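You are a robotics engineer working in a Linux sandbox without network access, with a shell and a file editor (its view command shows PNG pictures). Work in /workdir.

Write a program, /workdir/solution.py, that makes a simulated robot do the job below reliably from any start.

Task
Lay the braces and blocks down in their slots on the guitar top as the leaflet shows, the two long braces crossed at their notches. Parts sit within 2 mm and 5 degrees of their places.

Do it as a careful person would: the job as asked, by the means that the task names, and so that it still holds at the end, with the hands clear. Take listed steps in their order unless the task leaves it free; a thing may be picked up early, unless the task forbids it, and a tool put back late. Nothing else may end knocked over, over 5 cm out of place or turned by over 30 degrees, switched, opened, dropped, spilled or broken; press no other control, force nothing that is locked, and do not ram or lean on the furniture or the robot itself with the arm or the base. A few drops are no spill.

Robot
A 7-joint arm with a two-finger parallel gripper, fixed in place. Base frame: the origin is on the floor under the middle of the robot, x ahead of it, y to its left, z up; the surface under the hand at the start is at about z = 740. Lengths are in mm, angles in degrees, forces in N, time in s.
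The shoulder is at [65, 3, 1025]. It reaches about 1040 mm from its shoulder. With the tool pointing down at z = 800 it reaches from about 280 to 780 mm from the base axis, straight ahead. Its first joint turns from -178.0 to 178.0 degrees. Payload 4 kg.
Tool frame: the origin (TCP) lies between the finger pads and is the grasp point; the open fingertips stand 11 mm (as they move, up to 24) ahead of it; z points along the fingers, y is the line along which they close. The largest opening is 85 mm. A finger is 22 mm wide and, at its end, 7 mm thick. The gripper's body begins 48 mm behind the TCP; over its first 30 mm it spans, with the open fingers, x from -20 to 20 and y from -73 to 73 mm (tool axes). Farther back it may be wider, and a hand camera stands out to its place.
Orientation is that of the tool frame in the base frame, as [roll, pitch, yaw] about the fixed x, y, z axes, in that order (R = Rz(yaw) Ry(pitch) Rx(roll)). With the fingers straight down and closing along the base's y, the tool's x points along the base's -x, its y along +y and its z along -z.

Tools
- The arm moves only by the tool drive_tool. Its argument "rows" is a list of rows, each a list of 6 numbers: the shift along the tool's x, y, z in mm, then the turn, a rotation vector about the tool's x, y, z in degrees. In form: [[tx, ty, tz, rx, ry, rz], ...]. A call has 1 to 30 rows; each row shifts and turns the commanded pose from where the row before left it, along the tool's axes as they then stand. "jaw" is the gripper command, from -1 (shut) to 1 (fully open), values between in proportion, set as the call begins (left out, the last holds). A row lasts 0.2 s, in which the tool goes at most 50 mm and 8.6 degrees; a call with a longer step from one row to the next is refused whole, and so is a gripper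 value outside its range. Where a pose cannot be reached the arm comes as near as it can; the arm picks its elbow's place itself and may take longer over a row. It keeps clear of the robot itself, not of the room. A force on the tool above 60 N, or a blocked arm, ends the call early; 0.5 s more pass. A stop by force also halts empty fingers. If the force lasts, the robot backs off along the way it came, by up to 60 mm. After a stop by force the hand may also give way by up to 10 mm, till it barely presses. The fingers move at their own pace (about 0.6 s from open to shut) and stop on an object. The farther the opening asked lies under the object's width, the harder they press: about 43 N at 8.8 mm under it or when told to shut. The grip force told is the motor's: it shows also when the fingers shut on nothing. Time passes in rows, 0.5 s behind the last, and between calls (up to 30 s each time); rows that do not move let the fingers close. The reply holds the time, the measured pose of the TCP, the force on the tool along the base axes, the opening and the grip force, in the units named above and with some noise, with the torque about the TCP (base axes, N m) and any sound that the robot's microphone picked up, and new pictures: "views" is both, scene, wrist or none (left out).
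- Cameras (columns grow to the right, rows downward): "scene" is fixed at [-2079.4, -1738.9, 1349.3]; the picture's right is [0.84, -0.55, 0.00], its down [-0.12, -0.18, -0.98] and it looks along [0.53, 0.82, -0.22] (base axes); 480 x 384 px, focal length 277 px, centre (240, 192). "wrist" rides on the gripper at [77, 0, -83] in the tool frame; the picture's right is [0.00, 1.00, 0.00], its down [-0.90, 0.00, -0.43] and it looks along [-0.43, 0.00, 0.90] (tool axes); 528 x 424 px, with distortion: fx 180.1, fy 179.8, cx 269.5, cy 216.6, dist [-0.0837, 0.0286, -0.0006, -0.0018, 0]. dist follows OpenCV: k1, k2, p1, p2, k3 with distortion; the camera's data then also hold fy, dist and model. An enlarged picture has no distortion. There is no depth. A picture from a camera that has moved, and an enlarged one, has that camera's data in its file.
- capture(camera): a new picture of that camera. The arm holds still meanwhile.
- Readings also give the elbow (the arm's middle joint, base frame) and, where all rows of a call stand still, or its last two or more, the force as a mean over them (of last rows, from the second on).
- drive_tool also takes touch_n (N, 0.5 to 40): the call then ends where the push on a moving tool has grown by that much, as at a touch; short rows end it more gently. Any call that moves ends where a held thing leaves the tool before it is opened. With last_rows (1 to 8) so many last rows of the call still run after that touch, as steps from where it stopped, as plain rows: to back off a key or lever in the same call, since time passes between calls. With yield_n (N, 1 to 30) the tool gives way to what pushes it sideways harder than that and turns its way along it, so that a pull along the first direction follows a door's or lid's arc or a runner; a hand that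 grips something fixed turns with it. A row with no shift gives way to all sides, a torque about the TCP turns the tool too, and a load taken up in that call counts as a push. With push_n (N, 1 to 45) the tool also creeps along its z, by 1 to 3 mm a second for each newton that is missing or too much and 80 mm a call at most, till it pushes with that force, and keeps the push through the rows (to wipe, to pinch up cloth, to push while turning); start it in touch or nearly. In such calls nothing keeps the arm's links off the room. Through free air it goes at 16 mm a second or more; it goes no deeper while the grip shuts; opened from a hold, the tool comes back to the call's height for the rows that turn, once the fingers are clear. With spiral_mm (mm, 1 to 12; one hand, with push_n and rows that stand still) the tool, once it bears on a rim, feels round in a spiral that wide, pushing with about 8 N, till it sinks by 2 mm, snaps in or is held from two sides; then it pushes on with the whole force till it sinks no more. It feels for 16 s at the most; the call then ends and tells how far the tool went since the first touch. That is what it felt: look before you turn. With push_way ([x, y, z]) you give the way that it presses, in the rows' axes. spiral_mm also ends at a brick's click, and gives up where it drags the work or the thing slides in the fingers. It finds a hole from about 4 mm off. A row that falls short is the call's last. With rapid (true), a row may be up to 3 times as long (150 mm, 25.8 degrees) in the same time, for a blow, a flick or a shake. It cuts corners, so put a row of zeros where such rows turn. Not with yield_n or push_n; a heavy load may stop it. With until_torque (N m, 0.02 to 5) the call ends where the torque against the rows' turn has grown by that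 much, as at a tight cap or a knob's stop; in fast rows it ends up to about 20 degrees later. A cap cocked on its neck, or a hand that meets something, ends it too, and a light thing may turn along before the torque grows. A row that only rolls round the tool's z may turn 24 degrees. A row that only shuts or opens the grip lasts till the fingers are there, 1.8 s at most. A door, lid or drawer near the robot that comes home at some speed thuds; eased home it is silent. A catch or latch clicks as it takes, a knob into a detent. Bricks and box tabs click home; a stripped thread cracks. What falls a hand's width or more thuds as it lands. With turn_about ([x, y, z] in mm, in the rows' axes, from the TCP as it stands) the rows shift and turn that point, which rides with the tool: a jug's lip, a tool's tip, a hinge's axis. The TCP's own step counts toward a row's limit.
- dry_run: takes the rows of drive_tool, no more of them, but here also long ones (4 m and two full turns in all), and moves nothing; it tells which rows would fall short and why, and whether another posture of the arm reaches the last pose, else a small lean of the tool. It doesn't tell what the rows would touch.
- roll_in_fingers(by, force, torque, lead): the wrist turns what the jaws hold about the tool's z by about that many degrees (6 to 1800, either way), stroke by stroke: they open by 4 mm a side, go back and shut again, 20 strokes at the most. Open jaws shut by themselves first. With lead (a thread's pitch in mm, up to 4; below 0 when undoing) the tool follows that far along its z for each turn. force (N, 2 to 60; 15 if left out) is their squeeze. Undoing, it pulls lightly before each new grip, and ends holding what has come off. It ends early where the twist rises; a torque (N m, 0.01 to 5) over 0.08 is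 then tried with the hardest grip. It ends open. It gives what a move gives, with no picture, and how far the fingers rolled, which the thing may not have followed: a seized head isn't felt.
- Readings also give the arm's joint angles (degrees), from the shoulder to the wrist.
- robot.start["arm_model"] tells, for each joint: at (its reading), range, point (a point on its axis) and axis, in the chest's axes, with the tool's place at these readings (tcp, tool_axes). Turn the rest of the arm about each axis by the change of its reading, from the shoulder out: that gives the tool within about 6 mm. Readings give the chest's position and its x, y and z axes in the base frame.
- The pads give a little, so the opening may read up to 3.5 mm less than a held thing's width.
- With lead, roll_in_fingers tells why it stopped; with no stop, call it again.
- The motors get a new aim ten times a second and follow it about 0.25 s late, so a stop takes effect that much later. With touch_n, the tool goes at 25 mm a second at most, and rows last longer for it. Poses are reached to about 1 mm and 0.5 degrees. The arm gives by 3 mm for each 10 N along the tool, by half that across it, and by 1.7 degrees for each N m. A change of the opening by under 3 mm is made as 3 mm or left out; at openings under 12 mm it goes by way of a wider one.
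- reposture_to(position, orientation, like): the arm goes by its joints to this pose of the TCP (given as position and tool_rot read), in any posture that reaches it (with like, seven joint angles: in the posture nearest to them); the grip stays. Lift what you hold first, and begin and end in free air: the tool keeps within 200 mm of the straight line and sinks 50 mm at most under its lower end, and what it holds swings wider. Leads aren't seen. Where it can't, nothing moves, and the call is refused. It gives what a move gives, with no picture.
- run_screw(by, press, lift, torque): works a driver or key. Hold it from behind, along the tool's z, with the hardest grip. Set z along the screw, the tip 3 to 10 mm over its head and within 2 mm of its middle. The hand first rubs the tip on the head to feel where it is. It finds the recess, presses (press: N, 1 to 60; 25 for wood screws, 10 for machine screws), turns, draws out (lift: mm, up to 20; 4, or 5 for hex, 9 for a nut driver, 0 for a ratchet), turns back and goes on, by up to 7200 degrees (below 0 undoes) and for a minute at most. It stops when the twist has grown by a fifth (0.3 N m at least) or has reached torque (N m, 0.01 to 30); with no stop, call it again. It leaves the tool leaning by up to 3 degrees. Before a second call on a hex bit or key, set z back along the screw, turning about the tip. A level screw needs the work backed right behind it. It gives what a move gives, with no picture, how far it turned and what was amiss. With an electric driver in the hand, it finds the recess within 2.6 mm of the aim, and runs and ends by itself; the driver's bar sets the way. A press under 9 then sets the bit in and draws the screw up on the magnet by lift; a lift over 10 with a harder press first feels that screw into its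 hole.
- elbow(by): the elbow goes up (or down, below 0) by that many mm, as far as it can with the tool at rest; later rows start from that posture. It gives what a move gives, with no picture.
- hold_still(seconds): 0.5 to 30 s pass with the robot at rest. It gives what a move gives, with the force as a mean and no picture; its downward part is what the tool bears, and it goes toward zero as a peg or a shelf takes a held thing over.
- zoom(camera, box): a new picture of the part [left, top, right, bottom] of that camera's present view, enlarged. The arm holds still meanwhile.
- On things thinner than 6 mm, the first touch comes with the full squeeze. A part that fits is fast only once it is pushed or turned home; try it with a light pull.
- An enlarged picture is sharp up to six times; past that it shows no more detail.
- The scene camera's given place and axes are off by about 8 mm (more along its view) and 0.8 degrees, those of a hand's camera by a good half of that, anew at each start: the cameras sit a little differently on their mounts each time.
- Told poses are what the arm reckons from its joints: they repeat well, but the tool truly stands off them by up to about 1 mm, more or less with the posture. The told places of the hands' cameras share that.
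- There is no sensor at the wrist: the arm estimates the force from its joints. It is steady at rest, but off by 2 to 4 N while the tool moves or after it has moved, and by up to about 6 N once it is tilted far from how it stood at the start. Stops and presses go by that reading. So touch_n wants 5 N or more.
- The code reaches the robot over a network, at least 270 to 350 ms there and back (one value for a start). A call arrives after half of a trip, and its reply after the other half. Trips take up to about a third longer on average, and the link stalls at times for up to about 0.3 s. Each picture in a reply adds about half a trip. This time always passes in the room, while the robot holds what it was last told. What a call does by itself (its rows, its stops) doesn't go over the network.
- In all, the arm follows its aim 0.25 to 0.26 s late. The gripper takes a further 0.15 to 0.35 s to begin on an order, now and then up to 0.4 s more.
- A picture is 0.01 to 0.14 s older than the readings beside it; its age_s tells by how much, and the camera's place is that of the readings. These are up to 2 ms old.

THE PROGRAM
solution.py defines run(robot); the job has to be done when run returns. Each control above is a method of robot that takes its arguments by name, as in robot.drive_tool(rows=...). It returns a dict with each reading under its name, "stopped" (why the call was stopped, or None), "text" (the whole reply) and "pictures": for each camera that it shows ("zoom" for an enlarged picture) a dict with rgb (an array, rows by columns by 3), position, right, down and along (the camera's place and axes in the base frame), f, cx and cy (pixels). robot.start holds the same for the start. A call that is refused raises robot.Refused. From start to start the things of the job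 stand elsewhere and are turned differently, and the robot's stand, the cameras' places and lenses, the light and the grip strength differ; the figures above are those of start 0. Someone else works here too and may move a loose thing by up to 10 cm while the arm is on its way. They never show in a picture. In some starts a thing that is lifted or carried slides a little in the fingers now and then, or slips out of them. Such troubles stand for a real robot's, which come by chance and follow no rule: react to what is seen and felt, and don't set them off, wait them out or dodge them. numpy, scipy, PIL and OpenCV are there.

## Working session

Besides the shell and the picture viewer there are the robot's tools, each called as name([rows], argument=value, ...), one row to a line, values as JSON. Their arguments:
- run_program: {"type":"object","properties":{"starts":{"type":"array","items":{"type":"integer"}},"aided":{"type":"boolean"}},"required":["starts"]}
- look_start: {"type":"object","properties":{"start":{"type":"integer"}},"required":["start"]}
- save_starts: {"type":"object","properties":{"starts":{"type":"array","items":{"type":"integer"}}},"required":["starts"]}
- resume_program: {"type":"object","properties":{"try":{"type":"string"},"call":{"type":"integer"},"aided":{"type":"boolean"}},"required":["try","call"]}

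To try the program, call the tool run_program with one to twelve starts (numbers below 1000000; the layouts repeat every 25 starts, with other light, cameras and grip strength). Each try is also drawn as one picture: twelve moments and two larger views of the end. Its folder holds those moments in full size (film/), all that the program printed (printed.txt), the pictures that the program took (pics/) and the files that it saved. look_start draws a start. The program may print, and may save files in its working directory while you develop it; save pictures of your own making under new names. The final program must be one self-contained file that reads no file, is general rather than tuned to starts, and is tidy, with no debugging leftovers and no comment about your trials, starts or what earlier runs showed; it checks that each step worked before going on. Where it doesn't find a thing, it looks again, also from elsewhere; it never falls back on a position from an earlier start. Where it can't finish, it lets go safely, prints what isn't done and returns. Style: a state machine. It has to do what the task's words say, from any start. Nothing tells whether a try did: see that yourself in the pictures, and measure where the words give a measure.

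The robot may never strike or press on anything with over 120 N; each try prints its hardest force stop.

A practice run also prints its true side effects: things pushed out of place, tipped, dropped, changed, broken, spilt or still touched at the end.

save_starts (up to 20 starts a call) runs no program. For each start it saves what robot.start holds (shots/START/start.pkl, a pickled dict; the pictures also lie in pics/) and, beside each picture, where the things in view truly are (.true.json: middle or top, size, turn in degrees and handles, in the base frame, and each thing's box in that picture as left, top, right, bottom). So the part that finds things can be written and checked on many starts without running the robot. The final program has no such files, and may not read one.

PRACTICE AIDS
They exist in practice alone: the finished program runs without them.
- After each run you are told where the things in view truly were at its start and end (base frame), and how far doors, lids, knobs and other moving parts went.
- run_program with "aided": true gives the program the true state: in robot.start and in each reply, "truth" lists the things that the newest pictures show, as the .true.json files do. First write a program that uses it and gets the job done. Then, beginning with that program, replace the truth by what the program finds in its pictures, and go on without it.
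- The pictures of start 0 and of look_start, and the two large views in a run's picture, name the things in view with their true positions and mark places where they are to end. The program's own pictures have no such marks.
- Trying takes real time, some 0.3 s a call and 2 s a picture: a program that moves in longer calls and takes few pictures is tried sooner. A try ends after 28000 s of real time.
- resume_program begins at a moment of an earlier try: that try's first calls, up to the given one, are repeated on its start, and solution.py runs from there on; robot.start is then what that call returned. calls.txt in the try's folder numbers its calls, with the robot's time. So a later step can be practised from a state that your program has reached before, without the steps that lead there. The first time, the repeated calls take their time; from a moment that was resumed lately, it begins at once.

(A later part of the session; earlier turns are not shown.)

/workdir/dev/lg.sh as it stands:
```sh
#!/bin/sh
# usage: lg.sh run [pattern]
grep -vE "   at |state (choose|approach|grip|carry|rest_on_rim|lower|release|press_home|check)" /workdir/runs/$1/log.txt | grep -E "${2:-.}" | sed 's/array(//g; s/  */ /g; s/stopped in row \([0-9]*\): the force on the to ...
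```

```bash
cd /workdir/dev; wc -l p*.py; ./lg.sh 023_start14 . 200 | head -80
```

```text
  230 p1_geo.py
  243 p2_vis.py
   46 p2b_fit.py
  136 p3_arm.py
  247 p4_scene.py
  304 p5_plan.py
  578 p6_job.py
 1784 total
 0.0 state find_template 
 10.0 state calibrate 
 41.9 level 739.1011442203901 [-2.56 -6.77 -8.6 -0.17 0.06 -0.03] 
 41.9 state survey 
 65.6 found 16 [] #1
 65.6 SLOT 0 flat strip cost 0.1 [28, 16, 1, 0, 0] lay [-0. -0. 0.] 
 84.4 look [-0.43 0.55 0.55] 1.0 #2
 91.6 down [ 0.01 0.49 -0.2 0.1 0.5 -0.22] None 
 93.4 grip 16.0 42.7 [-0.8, 0.6, 1.4] 
 93.4 inhand [ 0.63 0.31 -0.02] 0.94 16.0 #3 truth [-0.1 -0.1 -1.1] 0 tilt 0
 98.6 inhand [-0.01 0.02 0.03] 1.0 16.0 #4 truth [-0.2 -0.7 -0.9] -0 tilt 1
 98.6 reg [ 0.3 0.4 0. -0. -0. 0.01] 236 0.94 
 104.0 touch [-0.43 0.4 0.36 0. 0.2 0. ] [0.1, 1.9, 1.5] 
 107.7 touch [ 0.47 0.2 -0.1 0.1 -0.2 0. ] [0.0, 0.6, 2.1] 
 116.4 touch [ 0.13 -0.67 0.05 0.1 0. 0. ] [-1.2, 1.6, 0.7] 
 118.2 reg [ 0.09 0.04 -0. 0. -0. -0.04] 231 0.9 
 118.2 seen #5
 118.2 check [0.85 0.19 0.01] 1.0 wrong 0 359 slot 0 
 118.2 SLOT 1 square cleat cost 0.2 [29, 17, 0, 0, 0] lay [-90. -0. 0.] 
 123.1 look [ 0.41 -0.62 4.29] 0.99 #6
 130.3 down [ 0.24 -0.21 -0.26 -0.1 0.1 -0.07] None 
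 132.2 grip 16.8 42.8 [2.7, 0.7, 1.8] 
 132.2 inhand [-0.51 -0. 0.05] 0.67 16.8 #7 truth [-0.7 -0.7 -1.4] 90 tilt 0
 136.3 inhand [0.62 0. 0.07] 0.6 16.8 #8 truth [-0.3 -0.8 -1. ] 90 tilt 0
 136.3 reg [ 0.31 0.1 0. 0. 0. -0.01] 26 0.87 
 141.6 touch [-0.48 0.23 0.15 -0.1 -0.1 0.17] [-1.0, 2.2, -0.4] 
 145.1 touch [ 0.15 -0.32 -0. 0. 0. 0.17] [0.0, 0.9, 0.8] 
 154.1 touch [-0.37 0.03 -0.19 -0.1 -0.1 -0. ] [-0.3, 2.9, 0.5] 
 155.9 reg [-1.02 0.58 -0. -0. 0. 0.1 ] 52 1.0 
 155.9 seen #9
 155.9 check [-0.82 -0.49 -0.22] 0.94 wrong 430 3420 slot 1 
 155.9 SLOT 2 bridge plate cost 3.0 [34, 22, 1, 0, 0] lay [ 0. -0. -0.] 
 160.8 look [ 0.65 0.15 -0.67] 0.9 #10
 168.3 down [-0.2 0.18 -0.24 -0.3 -0.2 0.16] None 
 170.1 grip 21.9 42.8 [0.9, 0.9, 1.4] 
 170.1 inhand [-0.18 0.49 0.07] 0.56 21.9 #11 truth [ 0.3 -0.4 -0.9] -0 tilt 0
 174.6 inhand [ 0.04 -0.05 -0.19] 0.67 21.9 #12 truth [ 0.6 0.3 -0.9] 0 tilt 0
 174.6 reg [-0.45 0.42 0. 0. -0. 0. ] 107 0.97 
 179.2 touch [ 0.34 -0.51 -2.78 0.2 -0.1 0.23] [0.2, 0.9, 2.1] 
 187.9 touch [ 0.19 0.02 -0.24 -0.3 0. 0. ] [0.3, 1.0, 0.3] 
 189.9 reg [-0.58 -0.06 -0. 0. -0. 0.11] 224 0.94 
 189.9 seen #13
 189.9 check [0. 0. 0.] 0.0 wrong 44 8239 slot 2 
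 189.9 state inspect 
 194.4 reg [ 0.15 -0.13 0. 0. 0. -0.02] 676 1.0 
 200.2 reg [-0.11 -0.17 -0. -0. -0. 0.03] 716 0.99 
 200.2 seen #14
 200.2 check [0. 0. 0.] 0.0 wrong 149 2168 slot 2 
 200.2 state survey 
 227.8 found 13 [] #15
 227.8 state survey 
 257.3 found 13 [] #16
 257.3 state survey 
 286.4 found 13 ['thick 1.00', 'long l 1.00', 'neck b 1.00', 'tail b 1.00', 'long l 1.00', 'short 1.00', 'short 1.00', 'short 1.00', 'tone b 1.00', 'short 1.00', 'short 1.00', 'tone b 1.00', 'short 1.
 286.4 state examine 
 318.2 examined [('thick brace', [-0., -0., 1.]), [-0., 0., -0.]))] #18
 318.2 state survey 
 347.3 found 13 ['long l 1.00', 'neck b 1.00', 'tail b 1.00', 'long l 1.00', 'short 1.00', 'short 1.00', 'short 1.00', 'tone b 1.00', 'short 1.00', 'short 1.00', 'tone b 1.00', 'short 1.00'] #19
 347.3 state examine 
 355.6 examined [('long lower brace', [0., 0., 1.]), [-1., 0., -0.]))] #20
 355.6 state survey 
 386.7 found 14 ['neck b 1.00', 'tail b 1.00', 'long l 1.00', 'short 1.00', 'short 1.00', 'short 1.00', 'tone b 1.00', 'short 1.00', 'short 1.00', 'tone b 1.00', 'short 1.00', 'bridge 1.00'] #21
 386.7 state examine 
 398.1 examined [('neck block', [0., 0., 1.]), [ 0., -0., -0.]))] #22
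 398.1 state examine 
 404.5 examined [('tail block', [0., 0., 1.]), [ 1., 0., -0.]))] #23
 404.5 state examine 
 410.5 examined [('long lower brace', [0., 0., 1.]), [-1., 1., -0.]))] #24
 410.5 state examine 
 419.8 examined [('short brace', [0., 0., 1.]), [ 1., 0., -0.]))] #25
 419.8 state examine 
 428.9 examined [('short brace', [-0., -0., 1.]), [ 1., 0., -1.]))] #26
 428.9 state examine 
 435.5 examined [('short brace', [-0., -0., 1.]), [ 1., 0., -0.]))] #27
 435.5 state examine 
 445.9 examined [('tone bar', [-0., 0., 1.]), [-0., -0., -0.]))] #28
 445.9 state examine 
 455.6 examined [('short brace', [-0., -0., 1.]), [ 1., 0., -1.]))] #29
 455.6 state examine 
 464.6 examined [('short brace', [0., 0., 1.]), [ 0., 0., -0.]))] #30
```

```bash
cd /workdir/dev; cat p6_job.py
```

```text
# ------------------------------------------------------------------ the job
# Stations over the board: x, y, the camera's side, lean and distance.
OVER_BOARD = [(-20, 0, 0, 22, 300), (0, 0, 100, 15, 260), (0, 90, 50, 0, 190),
              (0, -90, -50, 0, 190), (0, 0, -100, 15, 260)]
# Stations over the bench: x, y and lean.
OVER_BENCH = [(-70, -200, 3), (-70, -440, 3), (90, -440, 25), (90, -200, 25),
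              (90, 200, 25), (90, 410, 25), (-70, 410, 3), (-70, 200, 3)]


class GiveUp(Exception):
    """The job cannot be finished."""


def squared(held, shape, axis):
    """The pose in the tool frame once the pads have squared the part up along this axis."""
    normal, middle = held[:3, axis] * np.sign(held[1, axis]), apply(held, (0, 0, shape.height / 2))
    pivot = middle - np.outer(held[:3, 0], held[:3, 0]) @ middle * (axis != 0)
    turn = np.cross(normal, (0, 1, 0))
    turn *= np.degrees(np.arccos(np.clip(normal[1], -1, 1))) / (np.linalg.norm(turn) + 1e-12)
    return pose(pivot * (1, 0, 1)) @ twist(np.r_[0, 0, 0, turn]) @ pose(-pivot) @ held


def search_pattern(shape, step):
    """Small shifts and turns of a part, in the order in which they are worth trying."""
    moves = itertools.product((0, 1, -1, 2, -2, 3, -3), (0, 1, -1), (0, 1, -1) if shape.length > 100 else (0,))
    return [pose((1.15 * step * x, step * y, 0), np.degrees(1.8 * step * turn / shape.length))
            for x, y, turn in sorted(moves, key=lambda m: 0.7 * abs(m[0]) ** 1.5 + abs(m[1]) + 1.3 * abs(m[2]))]


class Job:
    """A state machine: each state is a method that returns the next state."""

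    def __init__(self, robot):
        self.robot, self.arm = robot, Arm(robot)
        self.scene = self.planner = None
        self.slot = self.part = self.grasp = self.held = self.seat = self.stroke = None
        self.sightings, self.bad_places, self.inspected, self.tries = 0, [], set(), collections.Counter()

    def run(self):
        state = self.find_template
        while state is not None:
            try:
                log('state', state.__name__)
                state = state()
            except (Blocked, self.robot.Refused) as trouble:
                log('TROUBLE', trouble)
                state = self.recover
            except GiveUp as reason:
                self.give_up(reason)
                state = None

    def count(self, what, limit):
        self.tries[what] += 1
        if self.tries[what] > limit:
            raise GiveUp(what)
        return self.tries[what]

    # -------------------------------------------------------------- helpers
    def travel(self, goal, opening=None):
        points = None if self.held is None else apply(self.held, self.part.shape.points[::3])
        goals = self.planner.route(goal, None if self.held is None else self.part, points)
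        if goals is None:
            raise Blocked("no free way")
        self.arm.move(*goals, **({} if opening is None else {"jaw": jaw_for(opening)}))
        log('   at', np.round(self.arm.reply["joint angles"]).astype(int).tolist())

    def retreat(self, side=None):
        """Draw the hand up and in, clear of everything, and unwind the arm."""
        arm = self.arm
        arm.command, bearing = arm.tool, arm.bearing(arm.tool)
        lifts = [raised(arm.tool, by) for by in (8, 30, 60) if arm.tool[2, 3] < arm.shoulder[2]] or [arm.tool]
        way = arm.shoulder + apply(pose(yaw=bearing), (370, 0, 60)) - lifts[-1][:3, 3]
        steps = int(np.linalg.norm(way) / 35) + 1
        arm.drive(lifts + [shifted(lifts[-1], way * (i + 1) / steps) for i in range(steps)])
        side = bearing if side is None else side
        arm.unwind(hand(arm.shoulder + apply(pose(yaw=side), (400, 0, 45)), side, 15))

    def within_reach(self, T):
        """T, shifted to or from the shoulder as far as the arm needs."""
        outward = np.r_[(T[:3, 3] - self.arm.shoulder)[:2], 0]
        outward /= np.linalg.norm(outward)
        options = (shifted(T, outward * by) for by in sorted(range(-300, 301, 10), key=abs))
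        return next((option for option in options if self.arm.reaches(option, 4)), T)

    def look_at(self, *solids, margin=12.0):
        """An enlarged picture of these solids."""
        points = np.vstack(solids)
        return self.arm.look(np.vstack([points + step for step in corners((-margin, -margin, 0), (margin, margin, 1))]))

    def visit_sides(self, part, back=0.0):
        """Go to each side of the part in turn, for a slanting look from that far `back`."""
        frame, board = stance(part)[0], self.scene.board
        frame = pose(frame[:3, 3], heading(board) + wrap(heading(frame) - heading(board), 180))
        first = 1 if apply(inv(frame), board[:3, 3])[1] < 0 else -1
        for side in (first, -first):
            stations = (self.within_reach(aimed(apply(frame, (-back, aside * side, 0)), yaw, 15, 190 + back / 2))
                        for aside in (85, 50, 15, -40, -120) for yaw in (heading(frame), heading(board)))
            station = next((T for T in stations if self.planner.route(T) is not None), None)
            if station is not None:
                self.travel(station, 85)
            yield side

    def seat_of(self, slot):
        """The pose that the part is to have; the upper brace goes by the lower one's notch."""
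        seat = slot_pose(self.scene.board, slot)
        if SLOTS[slot][0] == UPPER:
            miss = apply(self.scene.laid[slot - 1].pose, (NOTCH_AT, 0, 0)) - apply(seat, (NOTCH_AT, 0, 0))
            seat = shifted(seat, np.r_[np.clip(miss[:2], -0.7, 0.7), 0])
        return seat

    def drift(self, view):
        """How the board is displaced in this view, which is what the arm is off by here."""
        board, marks = register(view, self.scene.board, self.scene.covered(view),
                                (1.5, 1.5, FIXED, FIXED, FIXED, 0.15), (2.5, 1.5, 1))
        log('   reg', untwist(inv(self.scene.board) @ board).round(2), len(marks[0]), round(marks[3], 2))
        return board @ inv(self.scene.board) if len(marks[0]) > 15 else np.eye(4)

    def sight(self, tool, opening):
        """Look at the loose part from over this pose.  Gives its displacement, None if it is gone."""
        scene, part = self.scene, self.part
        self.travel(raised(tool, ABOVE), opening)
        view = self.look_at(part.solid(), margin=20)
        T, _, truth = scene.judge([scene.evidence(view, part)], part.kind, part.pose)
        log('   look', untwist(inv(part.pose) @ T).round(2)[[0, 1, 5]], round(truth, 2), dump=dict(views=[view], scene=scene, kind=part.kind, pose=part.pose))
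        if truth < 0.75 or np.linalg.norm(T[:3, 3] - part.pose[:3, 3]) > 6:
            scene.loose.remove(part)
            return None
        change, part.pose = T @ inv(part.pose), T
        return change

    def measure_held(self, view, reaches):
        """Find the part's place in the fingers."""
        part, scene = self.part, self.scene
        hidden = scene.covered(view, part, margin=1) | scene.wooden(view)
        part.pose, share = fit_part([(view, hidden)], part.kind, self.arm.tool @ self.held,
                                    (3, 0.7, FIXED, FIXED, FIXED, 0.5), reaches)
        log('   inhand', untwist(inv(self.arm.tool @ self.held) @ part.pose).round(2)[[0, 1, 5]], round(share, 2), self.arm.opening, dump=dict(views=[view], held=self.held, kind=part.kind, scene=scene))
        self.held = inv(self.arm.tool) @ part.pose

    def touch_down(self, T, clear, doubt=np.inf):
        """Take the held part to `clear` over the pose T and feel it down.  Gives its height over T."""
        arm, goal = self.arm, T @ inv(self.held)
        lift = raised(arm.tool, max(0.0, goal[2, 3] + clear - arm.tool[2, 3]))
        if arm.drive(arm.path([lift, raised(goal, clear)], 20)):
            raise Blocked(arm.reply["stopped"])
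        return self.press(goal, doubt)

    def press(self, goal, doubt=np.inf):
        """Feel down to a touch, twice if it comes higher than `doubt`.  Gives the height over the goal."""
        arm = self.arm
        for _ in range(2):
            touched = arm.feel(raised(goal, -10), 9, 2)
            log('   touch', untwist(inv(goal) @ arm.tool).round(2), arm.reply["force"])
            if not touched or (self.held is not None and arm.opening < self.grasp.width - 3.5):
                raise Blocked("nothing was felt")
            if arm.tool[2, 3] - goal[2, 3] < doubt:
                break
        return arm.tool[2, 3] - goal[2, 3]

    def let_go(self, opening, lift=ABOVE):
        arm = self.arm
        arm.set_jaws(min(opening, 85), 3)
        self.held = None
        arm.move(raised(arm.tool, 8), raised(arm.tool, lift))

    def seen_in_slot(self, slot, views):
        """Whether the views show the laid part in its slot; its pose is brought up to date."""
        scene, part = self.scene, self.scene.laid[slot]
        seat = max(seatings(part.kind, slot_pose(scene.board, slot)), key=lambda T: T[:3, 0] @ part.pose[:3, 0])
        sights = [(view, scene.covered(view, part, margin=1) | scene.wooden(view, slot)) for view in views]
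        T, share = fit_part(sights, part.kind, seat, (2, 2, FIXED, FIXED, FIXED, 2), (2.5, 1.5, 1), SLOT_DEPTH + 0.5)
        wrong = allowed = 0
        for view, hidden in sights:
            mask = cv2.erode(view.paint_part(part.kind, T).astype(np.uint8), np.ones((3, 3), np.uint8)) > 0
            telling = mask & ~hidden & (part.shape.dark | ~scene.wooden(view))
            wrong += (telling & ((view.blueness > 0.02) | (part.shape.dark & ~view.dark))).sum()
            allowed += 0.4 * telling.sum() + 0.03 * mask.sum()
        miss = untwist(inv(seat) @ T)
        log('   check', miss.round(2)[[0, 1, 5]], round(share, 2), 'wrong', wrong, int(allowed), 'slot', slot)
        good = share > 0.35 and wrong <= allowed and (np.abs(miss[[0, 1, 5]]) < (2.8, 2.2, 4)).all()
        part.pose = T if good else seat
        return good

    def board_views(self, stations):
        """Pictures of the template, each set right by the slots' rims."""
        views = []
        for station in stations:
            self.travel(self.within_reach(station), 85)
            views.append(self.arm.look(box=[100, 70, 430, 335]))
            views[-1].displace(inv(self.drift(views[-1])))
        log('   seen', dump=dict(views=views, scene=self.scene, slot=self.slot))
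        return views

    # -------------------------------------------------------------- states: getting to know the bench
    def find_template(self):
        arm = self.arm
        attempt = self.count("the template was not found", 8)
        patch = blue_patch(View(self.robot.start["pictures"]["wrist"], arm.opening, np.zeros(6)))
        x, y = (1, 0) if patch is None else patch.mean(0) - arm.shoulder[:2]
        side = np.degrees(np.arctan2(y, x)) + (0, 0, 45, -45, 90, -90, 20, -20)[attempt - 1]
        self.retreat(side)
        view = arm.look(box=[0, 0, *PICTURE_SIZE])
        patch = blue_patch(view)
        if patch is None:
            return self.find_template
        guess = pose((*cv2.minAreaRect(patch)[0], BENCH_Z), side)
        self.seat = place_template(view, guess, 60, np.arange(-180, 180, 4.0))
        return self.calibrate

    def calibrate(self):
        arm, board, views, boards = self.arm, self.seat, [], []
        for station in board_stations(board):
            arm.move(station, jaw=1)
            views.append(arm.look(box=[100, 70, 430, 335]))
            boards.append(place_template(views[-1], board, 24, np.arange(-4, 4.1, 1.0)))
        found = calibrate(views, boards, BENCH_Z)
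        if found is None:
            return self.find_template
        over_mat = hand(apply(found[0], (60, 45, MAT_TOP + tip_length(0))), heading(board))
        arm.move(raised(over_mat, 60), raised(over_mat, 15), jaw=-1)
        touched = arm.feel(raised(over_mat, -10), 9) and arm.feel(raised(over_mat, -10), 9)
        level = arm.tool[2, 3] - tip_length(0) - MAT_TOP
        arm.move(raised(over_mat, 120))
        found = calibrate(views, boards, level) if touched and abs(level - BENCH_Z) < 5 else None
        if found is None:
            return self.find_template
        log('level', level, found[1].round(2))
        self.scene, arm.mount_error = Scene(found[0]), found[1]
        self.planner = Planner(arm, self.scene)
        return self.survey

    def survey(self):
        arm, scene, views = self.arm, self.scene, []
        again = self.count("parts were not found where they had been seen", 20) - 1
        sway = np.array([np.sin(2.4 * again), np.sin(1.3 * again)]) * (30, 25)
        for x, y, lean in OVER_BENCH:
            target = apply(scene.board, (x + sway[0], y + sway[1], 0))
            station = self.within_reach(aimed(target, heading(scene.board), lean, 330))
            if scene.bounds is None or views:
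                arm.move(station, jaw=1)
            else:
                self.travel(station)
                arm.set_jaws(85, 3)
            views.append(arm.look(box=[45, 0, 485, 353]))
        if scene.leaflet is None:
            scene.map_bench(views)
        scene.drop_moved(views)
        scene.find_parts(views, fallen=again > 0)
        log('found', len(scene.loose), [p.kind[:6] + f' {p.pose[2, 2]:.2f}' for p in scene.loose if p.doubt == 'stance'], dump=dict(views=views, scene=scene))
        return self.choose

    # -------------------------------------------------------------- states: taking a part
    def choose(self):
        """Pick the part for the next slot, and what to do with it first."""
        scene = self.scene
        self.slot = next((slot for slot in range(len(SLOTS)) if slot not in scene.laid), None)
        if self.slot is None:
            return self.review
        kind = SLOTS[self.slot][0]
        self.count(f"the {kind} would not go into slot {self.slot + 1}", 14)
        self.part = next((p for p in scene.loose if p.doubt == "stance"), None)
        if self.part is not None:
            return self.examine
        standing = [p for p in scene.loose if is_level(p) and p.pose[2, 2] > 0.5]
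        parts = [p for p in standing if p.kind == kind and p.doubt is None]
        for purpose in (LAY, MOVE) if parts else ():
            options = [(*self.planner.grasp(p, purpose, self.seat_of(self.slot)), p) for p in parts]
            cost, self.grasp, self.part = min(options, key=lambda option: option[0])
            if self.grasp is not None:
                log('SLOT', self.slot, kind, 'cost', round(cost, 1), [round(float(v)) for v in self.grasp[1:-1]], purpose[:4], np.round(hand_angles(inv(self.part.pose) @ self.grasp.tool)))
                return self.approach
        if parts:
            return self.make_room
        for part in scene.loose:
            if part.kind == kind or (kind, part.kind) == (UPPER, LOWER):
                self.part = part
                if part.doubt == "notch" or part not in standing:
                    return self.read_notch if part in standing else self.stand_up
        if self.count(f"the {kind} was not found", 4) > 1:
            scene.loose.clear()
        return self.survey

    def examine(self):
        """Look closely, from two sides, at a part that has been disturbed."""
        scene, part = self.scene, self.part
        views = [self.look_at(part.solid(), margin=35) for _ in self.visit_sides(part, 10 + 0.3 * part.shape.length)]
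        scene.loose.remove(part)
        scene.drop_moved(views)
        known = len(scene.loose)
        scene.find_parts(views, fallen=True, close=True)
        if part.doubt == "stance" and part.kind in scene.missing():
            T, _, truth = scene.judge([scene.evidence(view) for view in views], part.kind, part.pose)
            if truth > 0.7:
                scene.add(part.kind, T, None)
        log('examined', [(p.kind, p.pose[2, :3].round(2), (p.middle - part.middle).round()) for p in scene.loose[known:]], dump=dict(views=views, scene=scene))
        return self.survey if scene.missing() else self.choose

    def read_notch(self):
        """Tell the long braces and their ends apart, by a slanting look at the middle."""
        part, scene = self.part, self.scene
        for _ in self.visit_sides(part):
            view = self.look_at(apply(part.pose, corners((-45, -5, 0), (45, 5, 16))))
            _, unknown, _, bare = scene.evidence(view, part)
            T, _ = fit_part([(view, unknown)], LOWER, part.pose, (FIXED, 4, FIXED, FIXED, FIXED, 2), (4, 2))
            options = [(kind, T @ pose(yaw=turn)) for kind in (LOWER, UPPER) for turn in (0, 180)]
            masks = [view.paint_part(*option) for option in options]
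            notches = [np.any(masks, 0) & ~mask for mask in masks]
            open_share = [(notch & bare).sum() / max(notch.sum(), 1) for notch in notches]
            log('   notch', np.round(open_share, 2), dump=dict(views=[view], scene=scene, pose=T))
            second, best = np.argsort(open_share)[-2:]
            if open_share[best] > open_share[second] + 0.25:
                (part.kind, part.pose), part.doubt = options[best], None
                return self.choose
        scene.loose.remove(part)
        return self.survey

    def approach(self):
        """Look at the part from over it, and come down round it."""
        arm = self.arm
        change = self.sight(self.grasp.tool, self.grasp.opening)
        if change is None:
            return self.survey
        tool = change @ self.grasp.tool
        arm.move(raised(tool, ABOVE - 12))
        if arm.descend(tool, (7, 4, 0)):
            arm.feel(tool, 7, 3)
        log('   down', untwist(inv(tool) @ arm.tool).round(2), arm.reply["stopped"])
        if arm.tool[2, 3] < tool[2, 3] + 1.5:
            return self.grip
        points = apply(inv(arm.tool) @ self.part.pose, self.part.shape.points)
        deep_enough = points[np.abs(points[:, 0]) < FINGER_HALF, 2].min(initial=99) < tip_length(self.grasp.width) - 4
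        arm.move(raised(arm.tool, 0.8 if deep_enough else ABOVE))
        return self.grip if deep_enough else self.survey

    def grip(self):
        arm, part, grasp = self.arm, self.part, self.grasp
        arm.set_jaws(0, 3)
        log('   grip', arm.opening, arm.reply["gripper_force"], arm.reply["force"])
        if not -3.5 < arm.opening - grasp.width < (grasp.opening - grasp.width - 3 if grasp.purpose == MOVE else 2):
            self.let_go(grasp.opening)
            self.scene.loose.remove(part)
            return self.survey
        self.held, self.sightings = squared(inv(arm.tool) @ part.pose, part.shape, grasp.axis), 0
        if grasp.purpose != LAY:
            return self.set_down
        self.held = self.held @ pose(yaw=90 * (grasp.axis == 0))
        self.measure_held(self.look_at(part.solid()), (2, 1.5, 1))
        return self.carry

    # -------------------------------------------------------------- states: laying it
    def carry(self):
        """Bring the part beside its slot, and see both in one picture."""
        arm, part = self.arm, self.part
        laying = self.planner.laying(part, self.held, self.seat_of(self.slot), self.grasp.width)
        self.sightings += 1
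        if laying is None or self.sightings > 3:
            return self.set_down
        seat = laying[1]
        self.travel(self.planner.hover(part, self.held, seat))
        part.pose = arm.tool @ self.held
        view = self.look_at(part.solid(), apply(seat, part.shape.corners))
        self.measure_held(view, (5, 3, 1.5, 1))
        self.seat = self.drift(view) @ seat
        return self.lower if part.shape.height < SLOT_DEPTH + 1 else self.rest_on_rim

    def rest_on_rim(self):
        """Rest the part on the mat by its slot, which levels it and tells how low it hangs."""
        arm, part = self.arm, self.part
        rest = self.planner.on_rim(part, self.held, self.seat, self.grasp.width)
        arm.move(raised(rest, HOVER - 6) @ inv(self.held))
        clear = part.shape.height + 1.5 if part.kind == UPPER else 7
        for shift in search_pattern(part.shape, 1.0)[:12 if part.kind == UPPER else 1]:
            height = self.touch_down(rest @ shift, clear, 1.2)
            if part.kind != UPPER or height < 2.3:
                self.held = inv(arm.tool) @ raised(arm.tool @ self.held, -height)
                self.seat = self.seat @ pose(shift[:3, 3])
                return self.lower if abs(height) < 1.2 or part.kind == UPPER else self.lift_off
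        return self.lift_off

    def lower(self):
        """Feel for the slot: the part is in it once it sinks below the rim, if the fingers let it."""
        part, rim = self.part, SLOT_DEPTH
        fingertips = apply(inv(self.held), hand_points(round(self.grasp.width)))[:, 2].min()
        enough = min(SLOT_DEPTH, fingertips) - 0.8
        pattern = search_pattern(part.shape, 0.8 if part.kind == UPPER else 1.0)
        for shift in pattern[:7 if self.sightings == 1 else 15]:
            height = self.touch_down(self.seat @ shift, SLOT_DEPTH + 1.5)
            if rim - height > enough or enough < 1.0:
                return self.release
            rim = min(rim, height) if rim - height < 0.8 else rim
        return self.lift_off

    def lift_off(self):
        """Lift the part straight off the template, to measure it again."""
        self.arm.move(raised(self.arm.tool, HOVER))
        return self.carry

    def release(self):
        self.grasp = self.grasp._replace(tool=self.arm.tool, opening=self.grasp.width + RELEASE)
        self.part.pose = self.arm.tool @ self.held
        self.let_go(self.grasp.opening, 15 + self.part.shape.height / 2)
        return self.press_home

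    def press_home(self):
        """Press on the part with the shut fingers, whose height tells whether it is home."""
        arm, part = self.arm, self.part
        goal = hand(apply(self.seat, (0, 0, part.shape.height + tip_length(0))), hand_angles(arm.tool)[0])
        goal[2, 3] = self.scene.level + SLOT_FLOOR + part.shape.height + tip_length(0)
        arm.move(raised(goal, 10))
        arm.set_jaws(0, 3)
        height = self.press(goal, 0.9)
        for sweep in (3.0, 4.5):
            if height > 0.9:
                legs = [(0, 0), (1, 0), (-1, 0), (0, 0), (0, 0.6), (0, -0.6), (0, 0)]
                arm.drive(arm.path([goal @ pose((sweep * x, sweep * y, 5 - height)) for x, y in legs]
                                   + [raised(goal, height + 3)], 3))
                height = self.press(goal)
        arm.move(raised(goal, 8), raised(goal, ABOVE), jaw=jaw_for(self.grasp.opening))
        if height > 0.9:
            return self.retake
        self.scene.loose.remove(part)
        self.scene.laid[self.slot] = part
        return self.check

    def retake(self):
        """Grip a part that sits on the rim of its slot, where it was let go."""
        arm = self.arm
        self.count(f"the {self.part.kind} would not sit down in slot {self.slot + 1}", 3)
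        arm.move(raised(self.grasp.tool, 30))
        arm.descend(raised(self.grasp.tool, 1.5), (7, 0))
        self.part.pose = raised(self.part.pose, 1.5)
        return self.grip

    def check(self):
        """See that the part has stayed in its slot."""
        view = self.look_at(self.part.solid(), margin=25)
        view.displace(inv(self.drift(view)))
        log('   seen', dump=dict(views=[view], scene=self.scene, slot=self.slot))
        return self.choose if self.seen_in_slot(self.slot, [view]) else self.inspect

    def inspect(self):
        """Look at a doubtful slot from two sides."""
        scene = self.scene
        target = raised(slot_pose(scene.board, self.slot), 5)[:3, 3]
        views = self.board_views(aimed(target, heading(scene.board) + yaw, 10, 200) for yaw in (-70, 70))
        self.inspected.add(self.slot)
        if self.seen_in_slot(self.slot, views):
            return self.choose
        del scene.laid[self.slot]
        return self.survey

    def review(self):
        """Look over the whole template with the hand clear of it."""
        views = self.board_views(board_stations(self.scene.board)[::-1])
        doubtful = [slot for slot in range(len(SLOTS)) if not self.seen_in_slot(slot, views)]
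        self.slot = next((slot for slot in doubtful if slot not in self.inspected), None)
        if self.slot is not None:
            return self.inspect
        print("All braces and blocks lie in their slots.")
        return None

    # -------------------------------------------------------------- states: getting a part within reach
    def set_down(self):
        """Put the part down in the open, to take it anew."""
        arm, part = self.arm, self.part
        place = self.planner.free_place(part, self.held, self.grasp, self.bad_places)
        if place is None:
            raise GiveUp(f"there is no room to set the {part.kind} down")
        self.travel(raised(place, 25))
        if self.press(place, 5.5) > 5.5:
            self.count("the bench is not clear", 4)
            self.bad_places.append(place[:3, 3])
            return self.set_down
        part.pose = arm.tool @ self.held
        frame, _ = stance(part)
        part.pose = pose((*frame[:2, 3], self.scene.level), heading(frame)) @ inv(frame) @ part.pose
        if self.grasp.purpose == TURN or part.pose[2, 2] < 0.5:
            part.doubt = "stance"
        arm.move(raised(arm.tool, 1.2))
        self.let_go(arm.opening + RELEASE + 2)
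        return self.choose

    def stand_up(self):
        """Turn a fallen part over in the hand or by a push, or first bring it to where that can be done."""
        part = self.part
        if is_level(part) and stance(part)[0][2, 3] < self.scene.level + 2:
            self.grasp = self.planner.grasp(part, TURN)[1]
            if self.grasp is not None:
                return self.approach
            self.stroke = self.planner.tipping(part)
            if self.stroke is not None:
                return self.push
        self.grasp = self.planner.grasp(part, MOVE)[1]
        return self.make_room if self.grasp is None else self.approach

    def make_room(self):
        """Nudge a part that cannot be gripped into the open, or else take its neighbour away."""
        part = self.part
        self.stroke = self.planner.nudge(part)
        if self.stroke is not None and self.tries["nudges", self.slot] < 3:
            self.tries["nudges", self.slot] += 1
            return self.push

        def gap(other):
            return np.linalg.norm(apply(other.pose, other.shape.points[::4])[:, None]
                                  - apply(part.pose, part.shape.points[::4]), axis=2).min()

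        for other in sorted((p for p in self.scene.loose if p is not part and gap(p) < 40), key=gap):
            self.part, self.grasp = other, self.planner.grasp(other, MOVE)[1]
            if self.grasp is not None:
                return self.approach
        raise GiveUp(f"the {part.kind} cannot be reached")

    def push(self):
        """Make the planned stroke with the shut fingers, its height taken from a touch on the bench."""
        arm = self.arm
        change = self.sight(self.stroke.start, 60)
        if change is None:
            return self.survey
        start, end = change @ self.stroke.start, change @ self.stroke.end
        arm.move(raised(start, 45), jaw=-1)
        arm.set_jaws(0, 3)
        arm.move(raised(start, 25))
        height = self.press(start, 2.0)
        if height < 2.0:
            end = raised(end, height)
            arm.move(raised(start, end[2, 3] - start[2, 3]))
            arm.feel(end, 9, 2)
            log('   pushed', untwist(inv(end) @ arm.tool).round(2), arm.reply["stopped"])
            arm.drive([shifted(raised(arm.command, end[2, 3] - arm.command[2, 3]), step) for step in self.stroke.arc], touch_n=30)
            log('   arc', arm.reply["force"], arm.reply["stopped"])
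            self.part.pose = shifted(self.part.pose, (end - start)[:3, 3] * (0.6, 0.6, 0))
        arm.move(raised(arm.tool, 8), raised(arm.tool, ABOVE))
        return self.examine

    # -------------------------------------------------------------- states: trouble
    def recover(self):
        """Get clear after a move that went wrong, and see whether the part is still held."""
        arm = self.arm
        self.count("the arm was blocked again and again", 12)
        log('   opening', arm.opening, arm.tool[:3, 3].round())
        if self.scene is None:
            return self.find_template
        if self.held is not None and arm.opening < self.grasp.width - 3.5:
            self.scene.loose.remove(self.part)
            self.held = None
        self.retreat()
        return self.survey if self.held is None else self.set_down

    def give_up(self, reason):
        """Put down what is held, draw the hand clear and tell what is left to do."""
        arm = self.arm
        for step in (self.set_down, self.lower_and_open):
            with contextlib.suppress(Blocked, GiveUp, self.robot.Refused):
                if self.held is not None:
                    step()
        with contextlib.suppress(Blocked, self.robot.Refused):
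            self.retreat()
        laid = {} if self.scene is None else self.scene.laid
        print(f"Not finished: {reason}. Not laid:",
              ", ".join(kind for slot, (kind, *_) in enumerate(SLOTS) if slot not in laid))

    def lower_and_open(self):
        arm = self.arm
        arm.command = arm.tool
        arm.feel(raised(arm.tool, self.scene.level - arm.tool[2, 3]), 9, 5)
        self.let_go(arm.opening + 20)


def board_stations(board):
    return [aimed(apply(board, (x, y, MAT_TOP)), heading(board) + yaw, lean, distance)
            for x, y, yaw, lean, distance in OVER_BOARD]


def run(robot):
    Job(robot).run()
```

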